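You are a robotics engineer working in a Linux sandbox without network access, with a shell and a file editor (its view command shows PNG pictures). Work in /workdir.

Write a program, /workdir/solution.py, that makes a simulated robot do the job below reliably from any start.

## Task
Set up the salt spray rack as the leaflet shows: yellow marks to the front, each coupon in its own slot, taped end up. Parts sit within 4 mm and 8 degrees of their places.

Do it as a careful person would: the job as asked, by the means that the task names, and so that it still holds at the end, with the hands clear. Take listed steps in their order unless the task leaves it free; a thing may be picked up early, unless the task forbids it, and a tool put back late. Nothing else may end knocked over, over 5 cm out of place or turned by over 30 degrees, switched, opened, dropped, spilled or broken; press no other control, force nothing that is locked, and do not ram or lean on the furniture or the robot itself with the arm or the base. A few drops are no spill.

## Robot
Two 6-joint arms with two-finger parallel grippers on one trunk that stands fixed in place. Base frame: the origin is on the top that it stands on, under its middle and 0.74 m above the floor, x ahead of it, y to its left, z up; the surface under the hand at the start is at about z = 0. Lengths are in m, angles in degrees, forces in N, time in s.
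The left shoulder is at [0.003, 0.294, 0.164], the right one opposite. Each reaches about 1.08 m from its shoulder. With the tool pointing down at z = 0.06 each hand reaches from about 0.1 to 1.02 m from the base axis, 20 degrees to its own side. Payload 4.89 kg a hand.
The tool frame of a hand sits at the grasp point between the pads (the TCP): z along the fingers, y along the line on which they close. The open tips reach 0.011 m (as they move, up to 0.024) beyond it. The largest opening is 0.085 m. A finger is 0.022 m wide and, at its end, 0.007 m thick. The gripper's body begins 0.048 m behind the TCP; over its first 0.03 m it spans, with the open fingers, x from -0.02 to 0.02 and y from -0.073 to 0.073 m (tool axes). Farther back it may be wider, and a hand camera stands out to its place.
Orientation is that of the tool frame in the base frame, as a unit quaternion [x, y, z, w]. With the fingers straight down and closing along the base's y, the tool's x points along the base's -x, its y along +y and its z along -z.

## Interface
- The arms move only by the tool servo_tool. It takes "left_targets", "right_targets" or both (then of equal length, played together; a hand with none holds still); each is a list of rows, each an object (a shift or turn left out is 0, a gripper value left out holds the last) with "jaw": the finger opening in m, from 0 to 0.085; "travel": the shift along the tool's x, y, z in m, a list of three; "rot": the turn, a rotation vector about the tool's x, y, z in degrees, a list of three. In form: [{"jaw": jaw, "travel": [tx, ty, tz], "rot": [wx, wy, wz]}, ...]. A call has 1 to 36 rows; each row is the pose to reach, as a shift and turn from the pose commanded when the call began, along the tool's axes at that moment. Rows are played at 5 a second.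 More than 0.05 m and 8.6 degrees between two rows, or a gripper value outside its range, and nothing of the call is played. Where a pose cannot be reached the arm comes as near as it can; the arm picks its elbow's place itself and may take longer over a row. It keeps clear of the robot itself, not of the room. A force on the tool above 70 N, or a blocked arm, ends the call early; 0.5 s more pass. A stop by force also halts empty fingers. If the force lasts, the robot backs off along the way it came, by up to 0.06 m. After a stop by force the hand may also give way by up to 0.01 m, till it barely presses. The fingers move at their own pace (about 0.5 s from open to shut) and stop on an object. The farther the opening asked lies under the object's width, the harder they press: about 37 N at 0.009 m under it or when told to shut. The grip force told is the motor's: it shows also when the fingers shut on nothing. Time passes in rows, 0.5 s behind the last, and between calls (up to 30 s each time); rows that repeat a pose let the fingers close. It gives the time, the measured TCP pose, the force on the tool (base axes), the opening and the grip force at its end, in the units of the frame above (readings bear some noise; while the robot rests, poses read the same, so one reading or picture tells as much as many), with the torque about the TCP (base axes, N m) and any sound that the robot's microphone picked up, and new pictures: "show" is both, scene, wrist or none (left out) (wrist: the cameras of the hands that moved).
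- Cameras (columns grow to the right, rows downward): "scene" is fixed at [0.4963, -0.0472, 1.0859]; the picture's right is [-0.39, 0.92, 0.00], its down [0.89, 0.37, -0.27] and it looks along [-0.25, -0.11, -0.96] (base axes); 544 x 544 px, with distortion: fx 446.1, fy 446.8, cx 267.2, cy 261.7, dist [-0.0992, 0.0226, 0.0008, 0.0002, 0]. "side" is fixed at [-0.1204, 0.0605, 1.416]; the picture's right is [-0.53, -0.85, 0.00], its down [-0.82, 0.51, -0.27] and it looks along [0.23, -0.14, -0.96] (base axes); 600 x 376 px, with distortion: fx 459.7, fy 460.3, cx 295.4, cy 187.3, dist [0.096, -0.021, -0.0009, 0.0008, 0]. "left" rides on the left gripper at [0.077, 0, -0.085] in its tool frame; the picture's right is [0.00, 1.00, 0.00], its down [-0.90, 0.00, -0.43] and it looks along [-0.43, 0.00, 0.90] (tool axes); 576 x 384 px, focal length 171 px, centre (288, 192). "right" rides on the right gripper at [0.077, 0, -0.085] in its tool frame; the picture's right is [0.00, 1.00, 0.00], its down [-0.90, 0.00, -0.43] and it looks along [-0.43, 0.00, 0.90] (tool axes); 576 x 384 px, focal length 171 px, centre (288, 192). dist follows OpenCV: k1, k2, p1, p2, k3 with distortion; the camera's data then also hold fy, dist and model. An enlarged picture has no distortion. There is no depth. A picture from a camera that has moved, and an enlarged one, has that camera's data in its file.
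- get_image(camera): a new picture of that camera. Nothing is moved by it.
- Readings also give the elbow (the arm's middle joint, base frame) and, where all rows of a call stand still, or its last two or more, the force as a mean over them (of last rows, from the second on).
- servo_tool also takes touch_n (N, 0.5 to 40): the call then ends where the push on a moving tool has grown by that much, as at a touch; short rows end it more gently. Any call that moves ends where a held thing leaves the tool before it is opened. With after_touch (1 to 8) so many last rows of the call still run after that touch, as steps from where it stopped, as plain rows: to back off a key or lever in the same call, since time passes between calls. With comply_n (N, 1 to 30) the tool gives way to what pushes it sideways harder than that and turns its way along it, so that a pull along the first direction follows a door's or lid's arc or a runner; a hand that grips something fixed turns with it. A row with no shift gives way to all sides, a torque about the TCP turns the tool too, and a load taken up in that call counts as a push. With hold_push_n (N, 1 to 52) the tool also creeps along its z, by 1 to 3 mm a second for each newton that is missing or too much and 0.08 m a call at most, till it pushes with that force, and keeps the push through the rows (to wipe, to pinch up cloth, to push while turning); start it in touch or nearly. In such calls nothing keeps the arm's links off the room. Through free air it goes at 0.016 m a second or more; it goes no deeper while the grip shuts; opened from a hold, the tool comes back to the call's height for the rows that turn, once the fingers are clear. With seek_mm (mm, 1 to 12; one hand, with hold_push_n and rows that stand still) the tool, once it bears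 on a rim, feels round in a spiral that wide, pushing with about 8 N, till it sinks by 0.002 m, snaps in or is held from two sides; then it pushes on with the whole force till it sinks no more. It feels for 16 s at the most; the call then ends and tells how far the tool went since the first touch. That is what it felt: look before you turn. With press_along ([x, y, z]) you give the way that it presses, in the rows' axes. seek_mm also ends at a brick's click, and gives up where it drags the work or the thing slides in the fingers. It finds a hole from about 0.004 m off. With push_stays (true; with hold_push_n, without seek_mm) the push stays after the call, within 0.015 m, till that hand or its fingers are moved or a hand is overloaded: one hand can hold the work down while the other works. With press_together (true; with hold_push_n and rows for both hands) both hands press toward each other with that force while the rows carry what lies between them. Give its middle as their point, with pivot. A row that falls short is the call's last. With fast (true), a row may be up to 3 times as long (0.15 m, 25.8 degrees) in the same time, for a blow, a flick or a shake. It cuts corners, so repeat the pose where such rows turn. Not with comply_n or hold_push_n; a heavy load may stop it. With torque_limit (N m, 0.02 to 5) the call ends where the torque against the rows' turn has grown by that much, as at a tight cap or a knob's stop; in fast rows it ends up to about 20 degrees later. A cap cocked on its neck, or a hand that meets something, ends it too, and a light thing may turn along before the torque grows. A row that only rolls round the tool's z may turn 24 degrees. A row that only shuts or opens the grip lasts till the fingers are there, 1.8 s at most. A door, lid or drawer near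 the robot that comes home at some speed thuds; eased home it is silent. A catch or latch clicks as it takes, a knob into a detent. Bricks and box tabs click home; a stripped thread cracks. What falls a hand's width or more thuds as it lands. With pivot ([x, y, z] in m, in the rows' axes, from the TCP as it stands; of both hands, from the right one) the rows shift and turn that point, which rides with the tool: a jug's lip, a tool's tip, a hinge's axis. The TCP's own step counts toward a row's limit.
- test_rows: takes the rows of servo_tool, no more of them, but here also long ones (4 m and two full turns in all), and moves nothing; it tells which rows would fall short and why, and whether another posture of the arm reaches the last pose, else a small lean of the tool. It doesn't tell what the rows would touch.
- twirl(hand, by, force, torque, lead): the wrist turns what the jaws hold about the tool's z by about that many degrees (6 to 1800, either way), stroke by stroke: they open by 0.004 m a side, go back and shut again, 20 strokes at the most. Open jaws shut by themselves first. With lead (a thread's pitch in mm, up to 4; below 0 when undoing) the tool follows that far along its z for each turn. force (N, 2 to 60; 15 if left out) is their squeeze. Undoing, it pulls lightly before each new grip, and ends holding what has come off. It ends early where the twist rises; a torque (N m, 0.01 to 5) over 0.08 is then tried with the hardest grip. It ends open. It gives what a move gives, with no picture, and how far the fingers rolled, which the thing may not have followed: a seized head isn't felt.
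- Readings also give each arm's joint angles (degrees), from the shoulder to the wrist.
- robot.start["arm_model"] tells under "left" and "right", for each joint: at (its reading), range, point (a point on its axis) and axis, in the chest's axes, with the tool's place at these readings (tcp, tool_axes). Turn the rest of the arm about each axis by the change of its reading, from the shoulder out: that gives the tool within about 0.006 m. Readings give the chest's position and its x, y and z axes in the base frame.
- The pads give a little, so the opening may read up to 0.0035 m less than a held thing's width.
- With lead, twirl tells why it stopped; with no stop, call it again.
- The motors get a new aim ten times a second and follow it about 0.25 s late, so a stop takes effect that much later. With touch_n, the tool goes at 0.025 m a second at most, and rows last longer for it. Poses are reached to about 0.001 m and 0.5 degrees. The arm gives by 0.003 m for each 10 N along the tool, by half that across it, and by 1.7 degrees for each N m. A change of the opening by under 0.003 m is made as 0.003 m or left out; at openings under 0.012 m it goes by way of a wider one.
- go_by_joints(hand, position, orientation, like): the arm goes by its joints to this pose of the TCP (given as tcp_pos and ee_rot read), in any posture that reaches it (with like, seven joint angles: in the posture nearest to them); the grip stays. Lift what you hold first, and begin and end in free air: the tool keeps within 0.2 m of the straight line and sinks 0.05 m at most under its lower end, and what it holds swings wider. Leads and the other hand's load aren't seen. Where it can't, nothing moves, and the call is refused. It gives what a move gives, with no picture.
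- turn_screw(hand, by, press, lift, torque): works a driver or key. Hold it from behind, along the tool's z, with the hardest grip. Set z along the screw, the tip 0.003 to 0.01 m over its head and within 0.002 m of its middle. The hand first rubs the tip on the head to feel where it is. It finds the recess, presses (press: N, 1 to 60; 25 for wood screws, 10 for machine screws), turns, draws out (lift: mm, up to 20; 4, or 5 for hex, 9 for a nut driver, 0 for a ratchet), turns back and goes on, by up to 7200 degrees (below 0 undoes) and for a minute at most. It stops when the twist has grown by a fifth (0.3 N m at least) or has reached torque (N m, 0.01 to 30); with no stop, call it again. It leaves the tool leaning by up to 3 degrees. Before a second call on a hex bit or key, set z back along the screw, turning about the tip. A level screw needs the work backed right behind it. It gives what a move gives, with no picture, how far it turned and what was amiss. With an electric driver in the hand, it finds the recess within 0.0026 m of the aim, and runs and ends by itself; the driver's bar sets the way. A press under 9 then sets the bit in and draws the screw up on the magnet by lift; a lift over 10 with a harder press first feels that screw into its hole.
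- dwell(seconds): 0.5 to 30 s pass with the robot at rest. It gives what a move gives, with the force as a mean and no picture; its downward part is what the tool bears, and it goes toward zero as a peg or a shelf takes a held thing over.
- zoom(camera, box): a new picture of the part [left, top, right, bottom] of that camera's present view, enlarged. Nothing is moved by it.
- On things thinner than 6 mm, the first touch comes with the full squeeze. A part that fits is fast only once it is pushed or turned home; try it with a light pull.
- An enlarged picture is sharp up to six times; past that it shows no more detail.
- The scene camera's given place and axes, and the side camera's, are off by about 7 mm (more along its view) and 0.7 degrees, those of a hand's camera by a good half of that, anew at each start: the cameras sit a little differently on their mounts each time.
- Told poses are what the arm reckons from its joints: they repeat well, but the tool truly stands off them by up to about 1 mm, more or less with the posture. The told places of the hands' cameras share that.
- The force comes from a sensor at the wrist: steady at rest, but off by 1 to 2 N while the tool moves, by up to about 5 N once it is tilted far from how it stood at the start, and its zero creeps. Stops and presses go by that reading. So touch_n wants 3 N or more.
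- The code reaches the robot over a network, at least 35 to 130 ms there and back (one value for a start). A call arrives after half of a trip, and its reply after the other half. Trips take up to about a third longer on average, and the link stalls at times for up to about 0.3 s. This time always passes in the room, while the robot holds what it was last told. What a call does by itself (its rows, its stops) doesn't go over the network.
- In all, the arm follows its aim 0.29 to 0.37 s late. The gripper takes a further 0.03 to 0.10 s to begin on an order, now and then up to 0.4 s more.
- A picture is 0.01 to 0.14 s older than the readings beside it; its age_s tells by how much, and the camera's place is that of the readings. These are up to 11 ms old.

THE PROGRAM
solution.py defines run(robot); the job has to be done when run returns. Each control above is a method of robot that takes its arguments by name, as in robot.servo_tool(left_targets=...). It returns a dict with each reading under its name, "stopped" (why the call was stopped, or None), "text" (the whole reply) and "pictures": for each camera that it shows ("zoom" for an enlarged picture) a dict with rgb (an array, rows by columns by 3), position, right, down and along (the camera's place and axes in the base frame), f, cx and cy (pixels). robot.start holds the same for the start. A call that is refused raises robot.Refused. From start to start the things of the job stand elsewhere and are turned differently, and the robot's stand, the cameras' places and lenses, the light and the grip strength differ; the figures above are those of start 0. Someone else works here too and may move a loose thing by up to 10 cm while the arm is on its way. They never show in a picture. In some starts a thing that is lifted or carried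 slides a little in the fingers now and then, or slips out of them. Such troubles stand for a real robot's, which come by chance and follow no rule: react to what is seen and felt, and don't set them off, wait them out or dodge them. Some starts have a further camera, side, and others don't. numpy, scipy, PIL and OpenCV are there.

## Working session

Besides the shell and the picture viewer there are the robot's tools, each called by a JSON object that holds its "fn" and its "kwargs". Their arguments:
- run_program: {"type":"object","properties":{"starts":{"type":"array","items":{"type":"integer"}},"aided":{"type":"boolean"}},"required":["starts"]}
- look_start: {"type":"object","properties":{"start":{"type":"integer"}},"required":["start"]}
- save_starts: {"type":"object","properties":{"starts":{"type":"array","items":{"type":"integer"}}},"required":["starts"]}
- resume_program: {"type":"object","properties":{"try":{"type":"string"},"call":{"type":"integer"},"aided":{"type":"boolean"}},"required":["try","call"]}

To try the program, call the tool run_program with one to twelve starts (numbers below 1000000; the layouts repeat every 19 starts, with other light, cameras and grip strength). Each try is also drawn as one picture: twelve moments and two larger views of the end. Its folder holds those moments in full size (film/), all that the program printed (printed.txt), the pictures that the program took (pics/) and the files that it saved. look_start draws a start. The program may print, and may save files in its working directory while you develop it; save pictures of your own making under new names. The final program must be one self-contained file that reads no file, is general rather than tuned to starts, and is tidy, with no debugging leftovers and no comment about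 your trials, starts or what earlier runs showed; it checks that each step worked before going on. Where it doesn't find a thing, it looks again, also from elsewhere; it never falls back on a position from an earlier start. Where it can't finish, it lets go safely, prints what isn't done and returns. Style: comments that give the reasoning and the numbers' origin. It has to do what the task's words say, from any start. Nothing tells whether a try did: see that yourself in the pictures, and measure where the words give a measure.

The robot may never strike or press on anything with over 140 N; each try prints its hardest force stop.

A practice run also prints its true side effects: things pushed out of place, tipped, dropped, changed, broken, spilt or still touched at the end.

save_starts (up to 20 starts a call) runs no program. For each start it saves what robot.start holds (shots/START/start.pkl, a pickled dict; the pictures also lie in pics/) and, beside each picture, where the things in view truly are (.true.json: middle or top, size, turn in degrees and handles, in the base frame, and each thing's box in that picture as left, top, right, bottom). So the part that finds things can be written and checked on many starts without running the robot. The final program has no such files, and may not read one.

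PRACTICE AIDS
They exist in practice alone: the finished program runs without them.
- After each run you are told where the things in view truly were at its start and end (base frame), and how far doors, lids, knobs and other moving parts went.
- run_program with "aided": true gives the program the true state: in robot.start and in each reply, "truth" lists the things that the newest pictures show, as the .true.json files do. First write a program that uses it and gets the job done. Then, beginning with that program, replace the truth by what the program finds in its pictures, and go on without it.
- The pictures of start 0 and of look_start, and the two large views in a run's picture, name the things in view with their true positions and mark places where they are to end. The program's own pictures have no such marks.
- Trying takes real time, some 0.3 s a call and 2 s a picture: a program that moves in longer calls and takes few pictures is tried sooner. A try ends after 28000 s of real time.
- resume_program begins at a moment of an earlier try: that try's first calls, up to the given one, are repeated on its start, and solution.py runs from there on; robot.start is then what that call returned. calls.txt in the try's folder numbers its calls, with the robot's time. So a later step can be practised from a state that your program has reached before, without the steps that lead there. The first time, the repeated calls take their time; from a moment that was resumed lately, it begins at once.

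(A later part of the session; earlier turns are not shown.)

View /workdir/v/a.png

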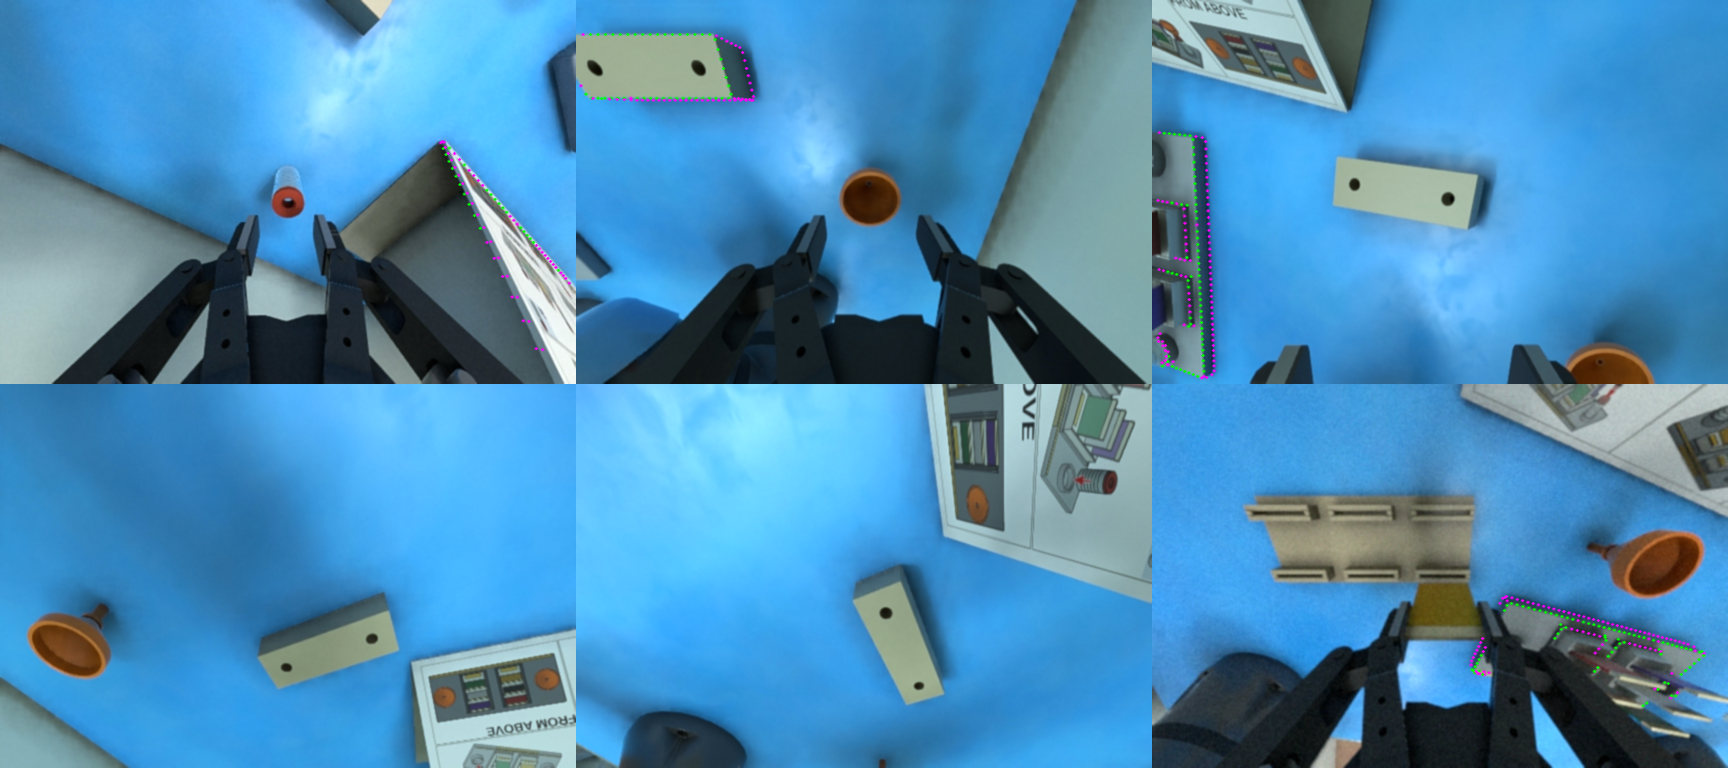

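```bash
cd /workdir && ls && wc -l src/*.py && cat mk.sh && cat devtail.py
```

```text
E12r.pkl
aid1.py
an.sh
chk.py
chk2.py
chk3.py
chk4.py
col1.py
dbg1.py
dbg2.py
dev.py
devtail.py
e1.py
e1fit.pkl
e2.py
e3.py
e4.py
e4b.py
e5.py
ed.py
exp_common.py
f2.py
f3.py
f4.py
fake.py
feas.py
fitdims.py
hb.pkl
hb.py
hb2.py
hb3.py
hb4.py
lf.py
lg.sh
looks_tmp.py
mk.sh
mont.py
nr.py
nr2.py
paints.pkl
pf.py
pf2.py
pics
runs
see.py
see2.py
shots
solution.py
src
src_old
src_v2
src_v3
start0
sv.py
t1.py
t10.py
t11.py
t12.py
t13.py
t14.py
t15.py
t16.py
t2.py
t3.py
t4.py
t5.py
t6.py
t7.py
t8.py
t9.pkl
t9.py
tab.py
tables.pkl
tb.py
v
vd.py
why.py
    87 src/10_geom.py
    73 src/20_kin.py
   135 src/30_solids.py
    46 src/33_paints.py
    83 src/35_looks.py
   152 src/40_parts.py
    74 src/50_arms.py
   163 src/55_plan.py
   238 src/60_views.py
   103 src/65_search.py
   200 src/70_scene.py
   213 src/75_body.py
   131 src/80_planner.py
   399 src/90_job.py
  2097 total
#!/bin/bash
# mk.sh [extra files]: builds solution.py
cd /workdir && cat src/*.py "$@" > solution.py && python3 -c "import ast;ast.parse(open('solution.py').read())" && wc -l solution.py


# ======================= development only: logging and injected mishaps =======================
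import pickle as _pk, time as _tm, traceback as _tb, os as _os
np.set_printoptions(precision=1, suppress=True, linewidth=200)
_D = dict(job=None, depth=0, truth={}, pics=[], t0=_tm.time())
_LOG = open(_os.environ.get('DEVLOG', 'log.txt'), 'w')
def _say(*a):
    j = _D['job']; print(f"{j.state['time_s']:6.1f}", ' ' * _D['depth'], *a, file=_LOG, flush=True)
def _kn(n):
    for k in [c.name for c in COUPONS]:
        if n.startswith(k + ' '): return k
    return [k for k in ('stand', 'comb', 'collector', 'rest', 'funnel', 'base', 'leaflet') if k in n][0]
def _err(t):
    if t.T is None: return 'none'
    s = f"{np.round(t.middle() * 1e3).astype(int).tolist()} tilt {angle(t.T[:3, 2], UP):.0f} yaw {yaw_of(t.T):.0f}"
    c = _D['truth'].get(t.name)
    if c:
        x = min(c, key=lambda x: norm(np.array(x['centre']) - t.middle()))
        s += f" ERR {(t.middle() - x['centre']) * 1e3} true tilt {x['tilt']} yaw {x['yaw']:.0f}"
    return s
def _wrap(cls, name, before=None, after=None):
    f = getattr(cls, name)
    def g(self, *a, **k):
        if before: _say(name, before(self, *a, **k)); _D['depth'] += 1
        t = _tm.process_time()
        try: r = f(self, *a, **k)
        finally:
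            if before: _D['depth'] -= 1
        if after:
            s = after(self, r, *a, **k)
            if s: _say(name, '->', s, f'[{_tm.process_time() - t:.0f}s]' if _tm.process_time() - t > 2 else '')
        return r
    setattr(cls, name, g)
_call = Arms.call
def _call2(self, name, **k):
    q0 = {h: self.joints(h) for h in HANDS}; T0 = {h: self.tool(h) for h in HANDS}
    r = _call(self, name, **k); _D['n'] = _D.get('n', 0) + 1; _D['last'] = (q0, T0, k, r.get('text', ''))
    if r.get('truth'):
        tr = {}
        for x in r['truth']: tr.setdefault(_kn(x['name']), []).append(x)
        _D['truth'] = tr
    if r.get('stopped') and 'as was asked' not in r['stopped']: _say('STOP', r['stopped'], f"call {_D['n']}")
    if 'heard' in r.get('text', ''): _say('HEARD', r['text'].split('heard')[1][:30].split('\n')[0])
    return r
Arms.call = _call2
_look = Body.look
def _look2(self, hand, *a, **k):
    v = _look(self, hand, *a, **k); v.id = len(_D['pics'])
    p = {n: x for n, x in self.state['pictures']['zoom'].items()}
    if 'rgb' in p and p['rgb'].size > 100: p['jpg'] = cv2.imencode('.jpg', p.pop('rgb'), [1, 97, cv2.IMWRITE_JPEG_SAMPLING_FACTOR, cv2.IMWRITE_JPEG_SAMPLING_FACTOR_444])[1]
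    c = self.cameras[hand]
    _D['pics'].append(dict(hand=hand, T=self.tool(hand), w=self.jaw(hand), q={h: self.joints(h) for h in HANDS}, pic=p, truth=_D['truth'], call=_D['n'],
                           cam=(c.error, c.gain), things=[(t.T, t.known) for t in self.scene.things], table=self.scene.table))
    return v
Body.look = _look2
_ids = lambda V: str([getattr(v, 'id', -1) for v in V])
_match = Scene.match
def _match2(self, *a, **k):
    r = _match(self, *a, **k); _D['score'] = r[0]; _D['best'] = max(_D.get('best', 0), r[0]); return r
Scene.match = _match2
def _best():
    b = _D.get('best', 0); _D['best'] = 0; return f'{b:.2f}'
def _cams(j): return ' '.join(f"{h} {np.r_[c.error[:3, 3] * 1e3, rotvec(c.error)]}" for h, c in j.cameras.items())
_wrap(Job, 'survey', lambda s: '', lambda s, r: f"table {s.scene.table.round(3).tolist()} {_cams(s)}\n" + '\n'.join(f'          {t.name} {t.known} {_err(t)}' for t in s.scene.things))
_wrap(Job, 'search', lambda s, t: f"{t.name} call {_D['n']}", lambda s, r, t: f'{r} {_err(t)}')
_wrap(Job, 'inspect', lambda s, t: t.name, lambda s, r, t: f'{r} {_err(t)}')
_wrap(Job, 'pick', lambda s, m: f"{m.thing.name} {m.hand} cost {m.cost:.1f} g{m.thing.kind.grasps.index(m.grasp)} w{m.grasp.width * 1e3:.0f} lean {angle(m.pick[:3, 2], -UP):.0f}/{angle(m.put[:3, 2], -UP):.0f} {'' if m.place in s.places else 'DETOUR'} call {_D['n']}", lambda s, r, m: '' if r else 'REPLAN')
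_wrap(Job, 'put', lambda s, p: f"{p.kind.name} {'' if p in s.places else 'ASIDE'} call {_D['n']}", lambda s, r, p: 'filled' if p.filled() else 'NOT FILLED' if p in s.places else '')
_wrap(Job, 'post_witness', None, lambda s, r: f'{r} {s.tool(other(s.grip.hand))[:3, 3].round(2).tolist()}')
_wrap(Job, 'recover', lambda s: f"call {_D['n']}")
_wrap(Job, 'check', lambda s: '', lambda s, r: f'{r} lost {[t.name for t in s.scene.lost()]}')
_wrap(Planner, 'detour', None, lambda s, r, *p: f'{s.thing.name} {r and round(r.cost, 1)}')
_wrap(Body, 'drive', None, lambda s, r, h, q, d=True: '' if r or not d else f'NO ROUTE {h} {s.joints(h)} {q}')
_wrap(Scene, 'find', None, lambda s, r, t, V, *a, **k: f'{t.name} {r} {_best()} {_ids(V)} {_err(t) if r else ""}')
_wrap(Scene, 'refit', None, lambda s, r, t, V, *a, **k: f"{t.name} {'ok' if r else 'FAILED'} {_D['score']:.2f} {_ids(V)} {_err(t)}" + _best()[:0])
_review = Scene.review
def _review2(self, V, X):
    k = self.known(); _review(self, V, X); _best()
    g = [t.name for t in k if not t.known]
    if g: _say('GONE', g, _ids(V))
Scene.review = _review2
_held = Scene.refit_held
def _held2(self, t, tool, V):
    _best(); T0 = t.T; T = _held(self, t, tool, V)
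    if T is None: _say('held NOT SEEN', _best(), _ids(V)); return T
    t.T = T; d = (t.middle() - apply(T0, t.look.centre)) @ tool[:3, :3] * 1e3
    _say('held', _best(), _ids(V), 'SLID' if norm(d) > 3 else '', d, rotvec(inv(tool) @ T @ inv(T0) @ tool), _err(t).partition('ERR')[2]); return T
Scene.refit_held = _held2
_anchor = Scene.anchor
def _anchor2(self, v, t):
    T = v.told; _anchor(self, v, t); _say('anchor', t.name, f"{_D['score']:.2f}", (v.told[:3, 3] - T[:3, 3]) * 1e3)
Scene.anchor = _anchor2
_judge = Job.judge
def _judge2(self, t, V):
    T = t.T; r = _judge(self, t, V)
    near = [p for p in self.places if p.kind is t.kind and p.ready() and norm(p.rest()[:3, 3] - T[:3, 3]) < .02]
    if near: _say('judge', r, (apply(T, t.look.centre) - apply(near[0].rest(), t.look.centre)) * 1e3, f'{offset(t.kind, T, near[0].rest())[1]:.1f}')
    return r
Job.judge = _judge2
_line = Arms.line
def _line2(self, hand, T, step=.03, rest=0, touch=None):
    r = _line(self, hand, T, step, rest, touch)
    if touch and (r or step < .003): _say('TOUCH' if step > .003 else 'insert', r, 'short by', f'{norm(self.tool(hand)[:3, 3] - T[:3, 3]) * 1e3:.1f}', f"call {_D['n']}")
    return r
Arms.line = _line2
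_init = Trouble.__init__
def _init2(self, m):
    _init(self, m); _say('TROUBLE', m)
    if 'short' in m:
        q0, T0, k, text = _D['last']; j = _D['job']; h = m.split()[1]; rows = k[h + '_targets']
        Q = solve_arm(h, [T0[h] @ small([*r['travel'], *np.radians(r['rot'])]) for r in rows])
        _say('DETAIL', text[:500].replace('\n', ' | '), '\n from', q0, '\n now', j.joints(h), '\n', np.column_stack([Q, j.space(h).gaps(np.nan_to_num(Q)) * 1e3]))
Trouble.__init__ = _init2

def run(robot):
    j = _D['job'] = Job(robot); _D['n'] = 0
    if 'inject' in globals(): inject(j)
    try: j.run()
    except Exception: _tb.print_exc(limit=-4); _say(_tb.format_exc())
    _say('END', f"calls {_D['n']} pics {len(_D['pics'])} cpu {_tm.process_time():.0f} real {_tm.time() - _D['t0']:.0f}")
    if 'DEVLOG' not in _os.environ: _pk.dump(_D['pics'], open('log.pkl', 'wb'))
```

```bash
cd /workdir && cat src/10_geom.py src/20_kin.py src/30_solids.py
```

```text
from collections import Counter, namedtuple
from contextlib import suppress
from copy import copy
from functools import cached_property

import cv2
import numpy as np
from scipy.optimize import linear_sum_assignment
from scipy.spatial.transform import Rotation

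# ------------------------------------------------------------------ poses
# A pose is a 4 x 4 matrix; lengths are in m, angles in degrees.


def pose(p=(0, 0, 0), R=None):
    T = np.eye(4)
    T[:3, 3] = p
    if R is not None:
        T[:3, :3] = R
    return T


def shift(x=0.0, y=0.0, z=0.0):
    return pose((x, y, z))


def turn(axis, angle):
    return pose(R=Rotation.from_euler(axis, angle, degrees=True).as_matrix())


def flat(x, y, yaw, z=0.0):
    """The pose of something that stands upright."""
    return shift(x, y, z) @ turn("z", yaw)


def small(v):
    """The pose for a shift v[:3] and a rotation vector v[3:] (radians)."""
    return pose(v[:3], cv2.Rodrigues(np.asarray(v[3:6], float))[0])


def inv(T):
    return pose(-T[:3, :3].T @ T[:3, 3], T[:3, :3].T)


def apply(T, P):
    return np.asarray(P, float) @ T[:3, :3].T + T[:3, 3]


def rotvec(T):
    return Rotation.from_matrix(T[:3, :3]).as_rotvec(degrees=True)


def yaw_of(T):
    return np.degrees(np.arctan2(T[1, 0], T[0, 0]))


def norm(v):
    return np.linalg.norm(v, axis=-1)


def unit(v):
    v = np.asarray(v, float)
    return v / np.maximum(norm(v), 1e-12)[..., None]


def angle(a, b):
    return np.degrees(np.arccos(np.clip(unit(a) @ unit(b), -1, 1)))


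def gap(A, B):
    """How far apart two poses are: (m, degrees)."""
    return norm(A[:3, 3] - B[:3, 3]), norm(rotvec(inv(A) @ B))


def between(A, B, t):
    R = Rotation.from_rotvec(t * rotvec(inv(A) @ B), degrees=True).as_matrix()
    return pose(A[:3, 3] + t * (B[:3, 3] - A[:3, 3]), A[:3, :3] @ R)


def frame(p, z, x):
    """The pose at p with this z axis and the x axis as near to x as can be."""
    z = unit(z)
    x = unit(np.asarray(x, float) - z * (z @ np.asarray(x, float)))
    return pose(p, np.column_stack([x, np.cross(z, x), z]))


DOWN = turn("y", 180)  # the tool's fingers straight down


# ------------------------------------------------------------------ the arms
# Link lengths are those of robot.start["arm_model"] with its joints turned to
# zero. The left arm is the mirror image of the right one. q holds the six
# moving joints (the third of the seven readings is always 0).
HANDS = ("left", "right")
MIRROR = {"left": np.array([1.0, -1.0, 1.0]), "right": np.ones(3)}
ARM_FOOT = np.array([0.06, -0.42, 0.164])
UPPER, FORE, ASIDE, WRIST, TOOL = 0.425, 0.392, 0.134, 0.100, 0.242
# The joints' ranges less a few degrees; the fifth also keeps off its two
# singular postures (0 and 180) and the elbow off the stretched one.
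Q_LOW = np.array([-160.0, -90.0, 14.0, -60.0, 15.0, -171.0])
Q_HIGH = np.array([160.0, 105.0, 161.0, 265.0, 165.0, 171.0])
UP = np.array([0.0, 0.0, 1.0])


def other(hand):
    return "left" if hand == "right" else "right"


def skeleton(hand, Q):
    """For rows of joint angles: the tool poses and the links' axes as capsules."""
    q1, q2, q3, q4, q5, q6 = np.radians(np.atleast_2d(Q)).T[:, :, None]
    u = np.cos(q1) * [1, 0, 0] + np.sin(q1) * [0, 1, 0]
    a = np.cross(UP, u)
    elbow = ARM_FOOT + UPPER * (np.sin(q2) * u + np.cos(q2) * UP)
    wrist = elbow + FORE * (np.sin(q2 + q3) * u + np.cos(q2 + q3) * UP)
    pitch = q2 + q3 - q4
    link = np.cos(pitch) * u - np.sin(pitch) * UP
    z = np.cos(q5) * a + np.sin(q5) * np.cross(a, link)
    x = -np.cos(q6) * link - np.sin(q6) * np.cross(z, link)
    hub = wrist + ASIDE * a + WRIST * link
    ends = np.stack([
        ARM_FOOT - 0.10 * UP + 0 * a, ARM_FOOT + 0.02 * UP + 0 * a,  # foot
        ARM_FOOT + 0 * a, ARM_FOOT + 0.155 * a,                      # shoulder
        ARM_FOOT + 0.138 * a, elbow + 0.138 * a,                     # upper arm
        elbow + 0.155 * a, elbow + 0.02 * a,                         # elbow
        elbow + 0.007 * a, wrist + 0.007 * a,                        # forearm
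        wrist - 0.02 * a, wrist + ASIDE * a,                         # wrist 1
        wrist + ASIDE * a - 0.03 * link, hub,                        # wrist 2
        hub - 0.03 * z, hub + 0.10 * z], 1)                          # wrist 3
    m = MIRROR[hand]
    T = np.zeros((len(u), 4, 4))
    T[:, :3, 0], T[:, :3, 2], T[:, :3, 3], T[:, 3, 3] = x * m, z * m, (hub + TOOL * z) * m, 1
    T[:, :3, 1] = np.cross(T[:, :3, 2], T[:, :3, 0])
    return T, (ends * m).reshape(len(u), -1, 2, 3)


LINK_RADII = np.array([0.070, 0.064, 0.054, 0.062, 0.043, 0.044, 0.044, 0.042])


def solve_arm(hand, T):
    """Joint angles (elbow up, as at the start) for tool poses; NaN where there are none."""
    T = np.reshape(T, (-1, 4, 4))
    m = MIRROR[hand]
    x, z = T[:, :3, 0] * m, T[:, :3, 2] * m
    hub = T[:, :3, 3] * m - TOOL * z - ARM_FOOT
    with np.errstate(invalid="ignore", divide="ignore"):
        q1 = np.arctan2(hub[:, 1], hub[:, 0]) - np.arcsin(ASIDE / np.hypot(hub[:, 0], hub[:, 1]))
        u = np.stack([np.cos(q1), np.sin(q1), 0 * q1], 1)
        a = np.cross(UP, u)
        q5 = np.arccos(np.clip(np.sum(z * a, 1), -1, 1))
        link = unit(np.cross(z, a))
        pitch = np.arctan2(-link[:, 2], np.sum(link * u, 1))
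        wrist = hub - WRIST * link
        r, h = np.sum(wrist * u, 1), wrist[:, 2]
        q3 = np.arccos((r * r + h * h - UPPER ** 2 - FORE ** 2) / (2 * UPPER * FORE))
        q2 = np.arctan2(r, h) - np.arctan2(FORE * np.sin(q3), UPPER + FORE * np.cos(q3))
        q6 = np.arctan2(-np.sum(x * np.cross(z, link), 1), -np.sum(x * link, 1))
    Q = np.degrees(np.stack([np.arctan2(u[:, 1], u[:, 0]), q2, q3, q2 + q3 - pitch, q5, q6], 1))
    Q[~np.all((Q >= Q_LOW) & (Q <= Q_HIGH), 1)] = np.nan
    return Q


# ------------------------------------------------------------------ solids
class Solid:
    """A box or an upright cylinder about the pose T, grown all round by `skin`."""

    def __init__(self, T, half, skin=0.0, round_=False):
        self.T, self.half, self.skin, self.round = T, np.asarray(half, float), skin, round_
        self.reach = np.abs(T[:3, :3]) @ self.half + skin

    def moved(self, T, skin=0.0):
        return Solid(T @ self.T, self.half, self.skin + skin, self.round)

    def distance(self, P):
        d = np.abs((P - self.T[:3, 3]) @ self.T[:3, :3])
        if self.round:
            d = np.stack([np.hypot(d[..., 0], d[..., 1]), d[..., 2]], -1) - self.half[1:]
        else:
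            d = d - self.half
        return norm(np.maximum(d, 0)) + np.minimum(d.max(-1), 0) - self.skin

    def blocks(self, eye, P):
        """Which of the sight lines from `eye` to the points P pass through the solid."""
        a = (eye - self.T[:3, 3]) @ self.T[:3, :3]
        d = (P - eye) @ self.T[:3, :3] + 1e-12
        h = self.half + self.skin
        t = (np.stack([-h, h])[:, None] - a) / d
        near, far = t.min(0), t.max(0)
        if self.round:
            A, B = np.sum(d[:, :2] ** 2, 1), d[:, :2] @ a[:2]
            root = B * B - A * (a[:2] @ a[:2] - h[0] ** 2)
            s = np.sqrt(np.maximum(root, 0))
            near[:, 0], far[:, 0] = (-B - s) / A, np.where(root > 0, (-B + s) / A, -1)
        return np.maximum(near.max(1), 0) < np.minimum(far.min(1), 1)


def box(x0, x1, y0, y1, z0, z1, skin=0.0):
    return Solid(shift((x0 + x1) / 2, (y0 + y1) / 2, (z0 + z1) / 2),
                 ((x1 - x0) / 2, (y1 - y0) / 2, (z1 - z0) / 2), skin)


def drum(r, z0, z1, x=0.0, y=0.0):
    return Solid(shift(x, y, (z0 + z1) / 2), (r, r, (z1 - z0) / 2), round_=True)


def rod(a, b, r):
    a, b = np.asarray(a, float), np.asarray(b, float)
    T = frame((a + b) / 2, b - a + 1e-9, (0.6, 0.7, 0.123))
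    return Solid(T, (0, 0, norm(b - a) / 2), r, round_=True)


FAR = 0.05  # clearances are not told apart beyond this


def clearance(solids, P, r):
    """The least gap between the solids and spheres (P: n x m x 3, radii r), for each of the n."""
    r = np.broadcast_to(r, P.shape[:2])
    least = np.full(P.shape[:2], FAR)
    low, high = (P - r[..., None]).min(0) - FAR, (P + r[..., None]).max(0) + FAR
    for s in solids:
        m = np.all((s.T[:3, 3] + s.reach > low) & (s.T[:3, 3] - s.reach < high), 1)
        if m.any():
            least[:, m] = np.minimum(least[:, m], s.distance(P[:, m]) - r[:, m])
    return least.min(1)


# ------------------------------------------------------------------ the robot's body
# The camera mast between the arms (foot, plate, pole, head), measured in pictures.
MAST = [drum(0.048, 0, 0.08), box(-0.118, 0.078, -0.028, 0.028, 0.07, 0.112),
        rod((-0.005, 0, 0.10), (-0.155, 0, 0.75), 0.024), box(-0.19, -0.05, -0.10, 0.10, 0.75, 0.97)]
FOOT = {hand: drum(0.078, 0, 0.10, *(ARM_FOOT * MIRROR[hand])[:2]) for hand in HANDS}
OPEN = 0.085


def tip_reach(jaw):
    """How far the tips stand beyond the TCP: they swing on links 57.5 mm long."""
    return np.sqrt(0.0575 ** 2 - (0.037 - (OPEN - jaw) / 2) ** 2) - 0.033


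def hand_spheres(jaw):
    """The gripper as spheres (x, y, z, r in the tool frame); the first PADS are the fingers."""
    w, t = jaw / 2, tip_reach(jaw)
    knuckle = np.array([w + 0.024, t - 0.052])
    corner = np.array([np.interp(jaw, [0, 0.032, OPEN], v)
                       for v in ([0.052, 0.058, 0.062], [-0.062, -0.070, -0.084])])
    side = [(x, w + 0.0036, t - 0.0036, 0.0036) for x in (-0.0078, 0, 0.0078)]
    side += [(x, w + 0.0068, t - z, 0.0068) for x in (-0.005, 0.005)
             for z in (0.012, 0.019, 0.026, 0.033)]
    pads = [(x, s * y, z, r) for s in (-1, 1) for x, y, z, r in side]
    side = [(x, w + y, t - z, 0.008) for x in (-0.0065, 0.0065)
            for y, z in ((0.008, 0.043), (0.016, 0.051), (0.024, 0.051))]
    side += [(0, *(knuckle + k * (corner - knuckle)), 0.015) for k in (0.3, 0.65, 1)]
    side += [(x, 0.013 + k * (w - 0.006), -0.078 + k * (t + 0.032), 0.008)
             for x in (-0.012, 0.012) for k in (0.5, 0.75)]
    side += [(0, 0.015, -0.068, 0.022), (0, 0.028, -0.088, 0.022),   # palm
             (-0.041, 0.008, -0.094, 0.019), (-0.041, 0.008, -0.110, 0.019)]  # box at its back
    rest = [(x, s * y, z, r) for s in (-1, 1) for x, y, z, r in side]
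    rest += [(0, 0, -0.128, 0.044), (0.052, 0, -0.114, 0.012), (0.081, 0, -0.098, 0.024)]  # camera
    return np.array(pads + rest)


PADS = 22
# The links that move, as spheres strung along their capsules.
_STRUNG = [(i, t) for i, n in enumerate((0, 5, 12, 5, 14, 6, 5, 5)) for t in np.linspace(0, 1, n)]
LINK_OF, ALONG = np.array([i for i, _ in _STRUNG]), np.array([t for _, t in _STRUNG])
SHOULDER = LINK_OF + ALONG <= 2
# Felt with a held part, the ends of upper arm and forearm stand out this much more than they seem to.
BULGES = {(2, 0): 0.033, (2, 1): 0.036, (4, 0): 0.032, (4, 1): 0.016}
BULGE = np.array([BULGES.get(sphere, 0) for sphere in _STRUNG])


def link_spheres(links):
    a, b = links[:, LINK_OF, 0], links[:, LINK_OF, 1]
    return a + ALONG[:, None] * (b - a), LINK_RADII[LINK_OF]


def carried(T, spheres):
    return spheres[:, :3] @ T[:, :3, :3].transpose(0, 2, 1) + T[:, None, :3, 3], spheres[:, 3]


def to_links(links, which, P, r):
    """The least gap between spheres and some links of the same arm, posture by posture."""
    least = np.full(len(P), FAR)
    for i in which:
        a, d = links[:, i, :1], links[:, i, 1:] - links[:, i, :1]
        t = np.clip(np.sum((P - a) * d, -1) / np.sum(d * d, -1), 0, 1)
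        least = np.minimum(least, (norm(P - a - t[..., None] * d) - r).min(1) - LINK_RADII[i])
    return least


def arm_solids(hand, q, spheres, skin=0.0):
    """An arm with its gripper, as an obstacle for the other arm or for a camera."""
    T, links = skeleton(hand, q)
    solids = [rod(a, b, r + skin) for (a, b), r in zip(links[0], LINK_RADII)]
    return solids + [Solid(T[0] @ shift(*s[:3]), (0, 0, 0), s[3] + skin, True) for s in spheres]
```

```bash
cd /workdir && cat src/33_paints.py src/35_looks.py src/40_parts.py src/50_arms.py
```

```text
# ------------------------------------------------------------------ colours
# A colour is log(red / green), log(blue / green) and log(brightness) after white balance.
# Each paint is a few clusters (middle, spread) measured in pictures: its own colour,
# and that of faces which mirror the blue table or have their light from it.
PAINTS = {
    "table": [((-0.76, 0.34, 4.7), (0.11, 0.045, 0.3)), ((-0.53, 0.29, 4.95), (0.07, 0.035, 0.2))],
    "grey": [((-0.07, 0.03, 4.6), (0.045, 0.04, 0.35))],
    "white": [((-0.04, -0.02, 5.0), (0.045, 0.04, 0.25)), ((-0.2, 0.11, 4.6), (0.06, 0.05, 0.25))],
    "shade": [((-0.05, -0.03, 4.2), (0.045, 0.04, 0.45)), ((-0.18, 0.07, 4.1), (0.05, 0.04, 0.3))],
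    "beige": [((0.03, -0.17, 4.5), (0.045, 0.05, 0.38))],
    "tape": [((-0.01, -0.15, 4.9), (0.045, 0.045, 0.25)), ((-0.07, -0.08, 4.65), (0.05, 0.045, 0.2)),
             ((-0.17, -0.02, 4.3), (0.06, 0.05, 0.17)), ((-0.06, -0.14, 3.9), (0.045, 0.03, 0.2))],
    "yellow": [((0.12, -0.8, 4.75), (0.06, 0.2, 0.22)), ((-0.07, -0.6, 4.3), (0.06, 0.15, 0.2))],
    "orange": [((0.63, -0.83, 3.95), (0.1, 0.18, 0.36)), ((0.35, -0.3, 4.3), (0.09, 0.12, 0.3))],
    "cap": [((0.73, -0.18, 4.0), (0.14, 0.09, 0.36))],
    "clear": [((-0.42, 0.24, 4.83), (0.08, 0.045, 0.2)), ((-0.2, 0.11, 4.83), (0.08, 0.05, 0.25))],
    "red": [((0.7, -0.1, 3.95), (0.15, 0.12, 0.3))],
    "purple": [((0.16, 0.6, 4.1), (0.08, 0.13, 0.3))],
    "black": [((-0.27, 0.19, 3.6), (0.1, 0.07, 0.2)), ((-0.04, -0.04, 3.6), (0.06, 0.08, 0.2)),
              ((-0.65, 0.32, 3.4), (0.1, 0.06, 0.17))],
    "nickel": [((-0.3, 0.19, 4.5), (0.1, 0.06, 0.2)), ((-0.02, -0.07, 4.6), (0.05, 0.06, 0.25)),
               ((-0.62, 0.32, 4.45), (0.07, 0.03, 0.07))],
    "brass": [((0.21, -0.95, 4.15), (0.06, 0.2, 0.3)), ((-0.1, -0.54, 4.05), (0.09, 0.08, 0.22)),
              ((-0.42, -0.6, 4.1), (0.08, 0.06, 0.2))],
    "green": [((-0.66, -0.23, 3.95), (0.17, 0.09, 0.3))],
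}
FINISHES = ("red", "purple", "black", "nickel", "brass", "green")
PAINTS["finish"] = [cluster for paint in FINISHES for cluster in PAINTS[paint]]
PAINT_NAMES = list(PAINTS)


def colour(rgb):
    v = np.log(rgb + 10.0)
    return np.stack([v[..., 0] - v[..., 1], v[..., 2] - v[..., 1], v.mean(-1)], -1)


def likeness_table():
    """For each paint, how well each of 64^3 colours goes with it (1 to 0; a half at 3 spreads)."""
    c = colour(np.stack(np.meshgrid(*[np.arange(64) * 4 + 2.0] * 3, indexing="ij"), -1).reshape(-1, 3))
    off = [np.min([norm((c - mean) / spread) for mean, spread in paint], 0) for paint in PAINTS.values()]
    return (1 / (1 + (np.array(off) / 3) ** 6)).astype(np.float32)


LIKENESS = likeness_table()


# ------------------------------------------------------------------ how things look
class Block:
    """A painted convex piece of a thing: a box, or a cone about z with radii `foot` and `top`.

    A block without height is a mark on the one under it."""

    def __init__(self, solid, paint, foot=None):
        self.solid, self.paint = solid, paint
        x, y, z = solid.half
        if solid.round:
            a = np.radians(np.arange(0, 360, 6))
            top = x * np.column_stack([np.cos(a), np.sin(a)])
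            low = top * (1 if foot is None else foot / x)
            self.solid = Solid(solid.T, (low[0, 0], low[0, 0], z), round_=True)
        else:
            low = top = np.array([(x, y), (-x, y), (-x, -y), (x, -y)])
        self.low, self.top = (apply(solid.T, np.insert(c, 2, h, 1)) for c, h in ((low, -z), (top, z)))
        self.axis, self.mark = solid.T[:3, 2], z == 0

    def edges(self):
        """Each edge's ends, the normals of its two faces, and whether it only shows in outline."""
        low, top = self.low, self.top
        low2, top2 = np.roll(low, -1, 0), np.roll(top, -1, 0)
        up = np.tile(self.axis, (len(top), 1))
        if self.mark:
            return [(top, top2, up, 0 * up, False)]
        side = unit(np.cross(top2 - top, top - low))
        return [(top, top2, up, side, False), (low, low2, side, -up, False),
                (top, low, side, np.roll(side, 1, 0), self.solid.round)]

    def triangles(self):
        low, top = self.low, self.top
        low2, top2 = np.roll(low, -1, 0), np.roll(top, -1, 0)
        faces = [(top, top2, 0 * top + top.mean(0)), (low2, low, 0 * low + low.mean(0)),
                 (low, low2, top2), (low, top2, top)]
        return np.hstack(faces[:1] if self.mark else faces)


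class Look:
    """Points on a thing's edges, `spacing` apart, and points spread over its faces."""

    def __init__(self, spacing, *blocks):
        self.blocks = blocks
        self.corners = np.vstack([(b.low, b.top)[i] for b in blocks for i in (0, 1)])
        self.centre = (self.corners.min(0) + self.corners.max(0)) / 2
        self.size = norm(self.corners - self.centre).max()
        rng = np.random.default_rng(0)
        rims, spots = [], []
        for i, block in enumerate(blocks):
            for A, B, N1, N2, smooth in block.edges():
                for j, (a, b, n1, n2) in enumerate(zip(A, B, N1, N2)):
                    n = norm(b - a) / spacing
                    n = round(n) if n > 1 else int((j + 1) * n) - int(j * n)
                    rims += [(*(a + (k + 0.5) / n * (b - a)), *unit(b - a), *n1, *n2, smooth, i) for k in range(n)]
            a, b, c = block.triangles()
            N = np.cross(b - a, c - a) / 2
            area = norm(N).sum()
            # Small blocks get more than their share of points: they tell the most.
            n = int(70 * np.sqrt(area) / self.size) + 1
            t = np.searchsorted(np.cumsum(norm(N)), (np.arange(n) + 0.5) / n * area)
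            P = np.einsum("nk,knx->nx", rng.dirichlet((1, 1, 1), n), [a[t], b[t], c[t]])
            bare = np.all([o.solid.distance(P) > (0.0015 if o.mark else -0.0002)
                           for o in blocks if o is not block] + [np.ones(n, bool)], 0)
            spots += [(*p, *normal, i) for p, normal in zip(P[bare], unit(N[t][bare]))]
        rims, spots = np.array(rims), rng.permutation(spots)
        paints = np.array([PAINT_NAMES.index(b.paint) for b in blocks])
        self.rim, self.tangent, self.normal1, self.normal2 = np.split(rims[:, :12], 4, 1)
        self.smooth, self.rim_paint = rims[:, 12] > 0, paints[rims[:, 13].astype(int)]
        self.spot, self.spot_normal = spots[:, :3], spots[:, 3:6]
        self.spot_paint = paints[spots[:, 6].astype(int)]
        self.solids = [b.solid.moved(np.eye(4), -0.0001) for b in blocks if not b.mark]

    def outline(self, eye):
        """The edge points that face the eye, and which of them are creases between two faces in view."""
        ray = eye - self.rim
        first, second = np.sum(self.normal1 * ray, 1) > 0, np.sum(self.normal2 * ray, 1) > 0
        crease = first & second
        i = np.flatnonzero((first | second) & ~(crease & self.smooth))
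        # The edges run anticlockwise round their first face.
        outward = np.where(first[:, None], np.cross(self.tangent, self.normal1), np.cross(self.normal2, self.tangent))
        return i, outward[i], crease[i]


# ------------------------------------------------------------------ the things
# Sizes were measured in close pictures. Each thing's frame has its origin in the
# middle of its foot and z up; the front of base and comb (yellow mark) is -y.
PLAY = 0.01  # the jaws open this much wider than what they are to hold


class Grasp:
    """The tool's pose in a part's frame, for pads that reach `depth` past the origin of F.

    The jaws close along F's y. `pitch` leans the hand about that line, away from
    F's z. To `skim` is to go on down until the fingertips touch what the part lies on."""

    def __init__(self, F, width, pitch, depth, cost=0.0, skim=False):
        self.T = F @ turn("y", pitch) @ DOWN @ shift(z=depth - tip_reach(width))
        self.width, self.cost, self.skim = width, cost + abs(pitch) / 30, skim

    def suits(self, solids):
        """Whether the open hand can come in without meeting the part itself."""
        path = np.array([self.T @ shift(z=-d) for d in (0, 0.01, 0.02, 0.04)])
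        return clearance(solids, *carried(path, hand_spheres(min(self.width + PLAY, OPEN)))).min() > 0.002


def corner_grasp(F, width, pitch, cost=0.0, skim=False):
    """A grasp that puts the pads' lowest corner level with F's origin (they are 22 mm wide)."""
    p = np.radians(pitch)
    return Grasp(F @ shift(z=0.004 * np.cos(p) + 0.011 * abs(np.sin(p))), width, pitch, 0.004, cost, skim)


class Kind:
    """`spheres` are its shape while it is carried, `alike` the turns about z that leave
    it the same, `rests` the ways in which it can be put down, and `falls` others that it may fall into."""

    def __init__(self, name, look, solids=None, spheres=(), grasps=(), alike=(0,), rests=(), falls=()):
        self.name, self.look, self.solids = name, look, solids or look.solids
        self.spheres, self.grasps = np.array(spheres), sorted(grasps, key=lambda g: g.cost)
        self.grasps = [grasp for grasp in self.grasps if grasp.suits(self.solids)]
        self.alike = np.array([turn("z", a) for a in alike])
        self.round = len(alike) > 2
        self.rests = [shift(z=-apply(T, look.corners)[:, 2].min()) @ T for T in rests]
        self.lies = [*rests, *falls]


class Thing:
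    """T is where it was last seen; unless `known`, it may be somewhere else by now."""

    def __init__(self, kind):
        self.kind, self.name = kind, kind.name
        self.T, self.known = None, False

    @property
    def look(self):
        return self.kind.look

    def solids(self):
        return [s.moved(self.T) for s in self.kind.solids]

    def middle(self):
        return apply(self.T, self.look.centre)

    def points(self):
        return apply(self.T, self.look.spot[:40])


def painted(paint, *solids):
    return [Block(s, paint) for s in solids]


POCKET_X, SOCKET_X, PLATE_Z = 0.044, 0.125, 0.018
_POCKETS = [box(x - 0.0335, x + 0.0335, -0.0545, 0.0545, 0.016, 0.025) for x in (-POCKET_X, POCKET_X)]
_SOCKETS = [drum(0.0215, 0.016, 0.034, x) for x in (-SOCKET_X, SOCKET_X)]
# The plate's edges are rounded, so its outline is a little smaller than the plate.
BASE = Kind("base", Look(0.008, *painted("grey", box(-0.1546, 0.1546, -0.0646, 0.0646, 0, 0.0172), *_POCKETS, *_SOCKETS),
                         *painted("grey", *[drum(0.0168, 0.0341, 0.0341, x) for x in (-SOCKET_X, SOCKET_X)]),
                         Block(box(-0.1505, 0.1505, -0.0634, -0.0576, 0.0183, 0.0183), "yellow")),
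            [box(-0.155, 0.155, -0.065, 0.065, 0, PLATE_Z), *_POCKETS, *_SOCKETS])
HOLDERS, HOLDER_DEPTH = [shift(x, y, 0.004) for x in (-0.082, 0, 0.082) for y in (-0.034, 0.034)], 0.016
STAND = Kind("stand", Look(0.008, *painted("beige", box(-0.115, 0.115, -0.05, 0.05, 0, 0.004), *[
    box(-0.0312, 0.0312, -0.0073, 0.0073, -0.001, 0.0158).moved(T) for T in HOLDERS])))
REST = Kind("rest", Look(0.006, Block(box(-0.065, 0.065, -0.022, 0.022, 0, 0.034), "beige")))
# The leaflet leans back by 30 degrees over its foot plate and prop.
_SHEET = shift(0, -0.0965, 0.003) @ turn("x", -30)
LEAFLET = Kind("leaflet", Look(0.012, Block(box(-0.21, 0.21, 0, 0.002, 0, 0.3).moved(_SHEET), "white")),
               [box(-0.21, 0.21, 0, 0.05, 0, 0.3, 0.001).moved(_SHEET),
                box(-0.21, 0.21, -0.097, 0.097, 0, 0.004, 0.001), box(-0.21, 0.21, 0.02, 0.097, 0, 0.2, 0.001)])

ALL_ROUND = range(-165, 181, 15)
ACROSS = [turn("z", 90), turn("z", -90)]
# A comb is held across its width, the pads 3.5 mm over the pocket's rim. The other grasps
# are for one that has tumbled, which is stood on its end and then taken anew.
COMB = Kind(
    "comb",
    Look(0.004, Block(box(-0.029, 0.029, -0.05, 0.05, 0, 0.026), "white"),
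         Block(box(-0.02, 0.02, -0.048, -0.04, 0.0263, 0.0263), "yellow"),
         *painted("shade", *[box(-0.0256, 0.0256, y, y + 0.0073, 0.026, 0.026) for y in (-0.03, 0, 0.03)])),
    spheres=[(x, y, 0.013, 0.015) for x in (-0.017, 0.017) for y in (-0.038, -0.013, 0.013, 0.038)],
    grasps=[corner_grasp(shift(0, y, 0.0105) @ F, 0.058, pitch, abs(y) / 0.015)
            for y in (0, -0.015, 0.015, -0.03, 0.03) for F in ACROSS for pitch in range(-45, 46, 15)]
    + [Grasp(shift(0, y, 0.013) @ F, 0.058, pitch, 0.004, 3)
       for y in (-0.03, 0.03) for F in ACROSS for pitch in ALL_ROUND if abs(pitch) >= 45]
    + [Grasp(shift(0, y, 0.013) @ turn("x", a), 0.026, pitch, 0.01, 5)
       for y in (-0.025, 0.025) for a in (-90, 90) for pitch in ALL_ROUND],
    rests=[turn("x", a) for a in (0, 90, -90)], falls=[turn("y", a) for a in (90, -90, 180)])

# Leaning by about 40 degrees, the hand's camera sees a long part end on, which tells little.
END_ON = range(25, 55)
# A coupon is held by its edges, else by the tape, so that its test faces stay clean.
# One that lies flat is skimmed off by its edges or its ends.
_COUPON_GRASPS = (
    [Grasp(shift(z=z) @ ACROSS[0], 0.05, pitch, depth, cost + 2 * (pitch in END_ON))
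     for z, depth, cost in ((0.059, 0.014, 0), (0.067, 0.008, 1)) for pitch in range(-80, 81, 10)]
    + [Grasp(shift(z=z) @ ACROSS[0], 0.05, pitch, 0.005, cost + 2 * (pitch in END_ON))
       for z, cost in ((0.058, 3), (0.038, 4), (0.016, 5)) for pitch in ALL_ROUND if abs(pitch) >= 45]
    + [Grasp(shift(x, 0, 0.067), 0.0035, pitch, 0.008, 4 + abs(x) / 0.012)
       for x in (0, -0.014, 0.014) for pitch in range(-60, 61, 15)]
    + [corner_grasp(shift(0, -0.002, z) @ turn("x", 90) @ F, 0.05, pitch, cost, True)
       for z, cost in ((0.056, 4), (0.038, 5), (0.018, 7)) for F in ACROSS for pitch in range(-45, 46, 15)]
    + [corner_grasp(shift(x, -0.002, 0.0375) @ turn("x", 90) @ turn("z", a), 0.075, pitch, 8, True)
       for x in (0, -0.015, 0.015) for a in (0, 180) for pitch in (-30, 0, 30)])
COUPONS = [Kind(
    paint,
    Look(0.004, Block(box(-0.02485, 0.02485, -0.0015, 0.0015, 0, 0.067), paint),
         Block(box(-0.0251, 0.0251, -0.00176, 0.00176, 0.066, 0.0752), "tape")),
    [box(-0.025, 0.025, -0.0015, 0.0015, 0, 0.075)],
    [(x, 0, z, 0.005) for x in (-0.021, -0.007, 0.007, 0.021) for z in (0.004, 0.02, 0.037, 0.054, 0.071)],
    _COUPON_GRASPS, (0, 180), [turn("x", 90)], [np.eye(4)]) for paint in FINISHES]
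# The stand as it is first seen, with a coupon of some finish in each holder.
FULL_STAND = Kind("stand", Look(0.008, *STAND.look.blocks, *[
    Block(block.solid.moved(T), paint) for T in HOLDERS for block, paint in zip(COUPONS[0].look.blocks, ("finish", "tape"))]),
    [box(-0.115, 0.115, -0.05, 0.05, 0, 0.079, 0.005)])

COLLECTOR = Kind(
    "collector", Look(0.004, Block(drum(0.016, 0, 0.0674), "clear"), Block(drum(0.0156, 0.0673, 0.0744), "cap")),
    [drum(0.016, 0, 0.075)], [(0, 0, z, 0.018) for z in (0.014, 0.03, 0.046, 0.062)],
    [Grasp(shift(z=0.058), 0.032, pitch, 0.014, pitch in END_ON) for pitch in range(-45, 46, 15)]
    + [Grasp(shift(z=z), 0.032, pitch, 0.007, cost + (pitch in END_ON))
       for z, cost in ((0.056, 1), (0.038, 2), (0.016, 3)) for pitch in ALL_ROUND],
    range(0, 360, 15), [np.eye(4), turn("x", 90)], [turn("x", 180)])

# A funnel is held by the band under its rim, or by the spout if it lies mouth down.
# Lying on band and spout, its axis is 68 degrees from upright.
FUNNEL = Kind(
    "funnel",
    Look(0.004, Block(drum(0.028, 0.03, 0.06), "orange", foot=0.006),
         *painted("orange", drum(0.028, 0.06, 0.072), drum(0.009, 0.0265, 0.03), drum(0.005, 0, 0.029))),
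    [drum(0.028, 0.057, 0.072), drum(0.023, 0.049, 0.057), drum(0.017, 0.04, 0.049),
     drum(0.011, 0.027, 0.04), drum(0.005, 0, 0.03)],
    [(0, 0, 0.005, 0.006), (0, 0, 0.022, 0.01), (0, 0, 0.058, 0.031)],
    [Grasp(shift(z=0.066), 0.056, pitch, 0.012) for pitch in ALL_ROUND]
    + [Grasp(shift(z=0.012), 0.01, pitch, 0.003, 4) for pitch in ALL_ROUND if abs(pitch) >= 60],
    range(0, 360, 15), [turn("x", 68)], [np.eye(4), turn("x", 180)])


# ------------------------------------------------------------------ moving the arms
class Trouble(Exception):
    """A step did not go as planned; the caller looks again and tries anew."""


class Arms:
    """The robot's latest readings, and poses turned into rows of servo_tool."""

    def __init__(self, robot):
        self.robot, self.state = robot, dict(robot.start)

    def call(self, name, **arguments):
        try:
            reply = getattr(self.robot, name)(**arguments)
        except self.robot.Refused as refusal:
            raise Trouble(f"a call was refused ({refusal})") from None
        self.state.update(reply)
        return reply

    def tool(self, hand):
        R = Rotation.from_quat(self.state[hand + "_ee_rot"]).as_matrix()
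        return pose(self.state[hand + "_tcp_pos"], R)

    def joints(self, hand):
        return np.delete(np.array(self.state[hand + "_joint angles"], float), 2)

    def jaw(self, hand):
        return float(np.clip(self.state[hand + "_gripper_width"], 0, OPEN))

    def follow(self, hand, poses, step, rest=0, touch=None):
        """Plays a path of closely spaced poses; tells whether it ended early at a touch of so many N.

        Rows are picked from it as far apart as `step` (m) and the turn that goes
        with it (8 degrees for 45 mm) allow; `rest` rows let the arm come to rest."""
        poses = np.asarray(poses)
        while len(poses):
            D = inv(self.tool(hand)) @ poses
            moves = np.hstack([D[:, :3, 3], Rotation.from_matrix(D[:, :3, :3]).as_rotvec(degrees=True)])
            picked, last = [], np.zeros(6)
            for i, move in enumerate(moves):
                ahead = moves[min(i + 1, len(moves) - 1)] - last
                if i == len(moves) - 1 or max(norm(ahead[:3]), norm(ahead[3:]) * 0.045 / 8) > step:
                    picked.append(i)
                    last = move
                    if len(picked) == 36 - rest or norm(move[3:]) > 150:
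                        break
            aim, poses = poses[picked[-1]], poses[picked[-1] + 1:]
            picked += picked[-1:] * (0 if len(poses) else rest)
            rows = [{"travel": moves[i, :3].tolist(), "rot": moves[i, 3:].tolist()} for i in picked]
            options = {"touch_n": touch} if touch else {}
            stopped = self.call("servo_tool", **{hand + "_targets": rows}, **options)["stopped"]
            if stopped and "as was asked" in stopped:
                return True
            if stopped or gap(self.tool(hand), aim)[0] > 0.012:
                raise Trouble(stopped or f"the {hand} arm fell short")
        return False

    def line(self, hand, T, step=0.03, rest=0, touch=None):
        now = self.tool(hand)
        far, turned = gap(now, T)
        n = int(4 * max(far, turned * 0.045 / 8) / step) + 1
        return self.follow(hand, [between(now, T, (i + 1) / n) for i in range(n)], step, rest, touch)

    def settle(self, hand, T):
        """Goes straight to T and takes out what the move left over."""
        for _ in range(3):
            far, turned = gap(self.tool(hand), T)
            if far > 0.0004 or turned > 0.2:
                self.line(hand, T, 0.012, rest=2)

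    def set_jaw(self, hand, jaw):
        self.call("servo_tool", **{hand + "_targets": [{"jaw": float(np.clip(jaw, 0, OPEN))}] * 2})
```

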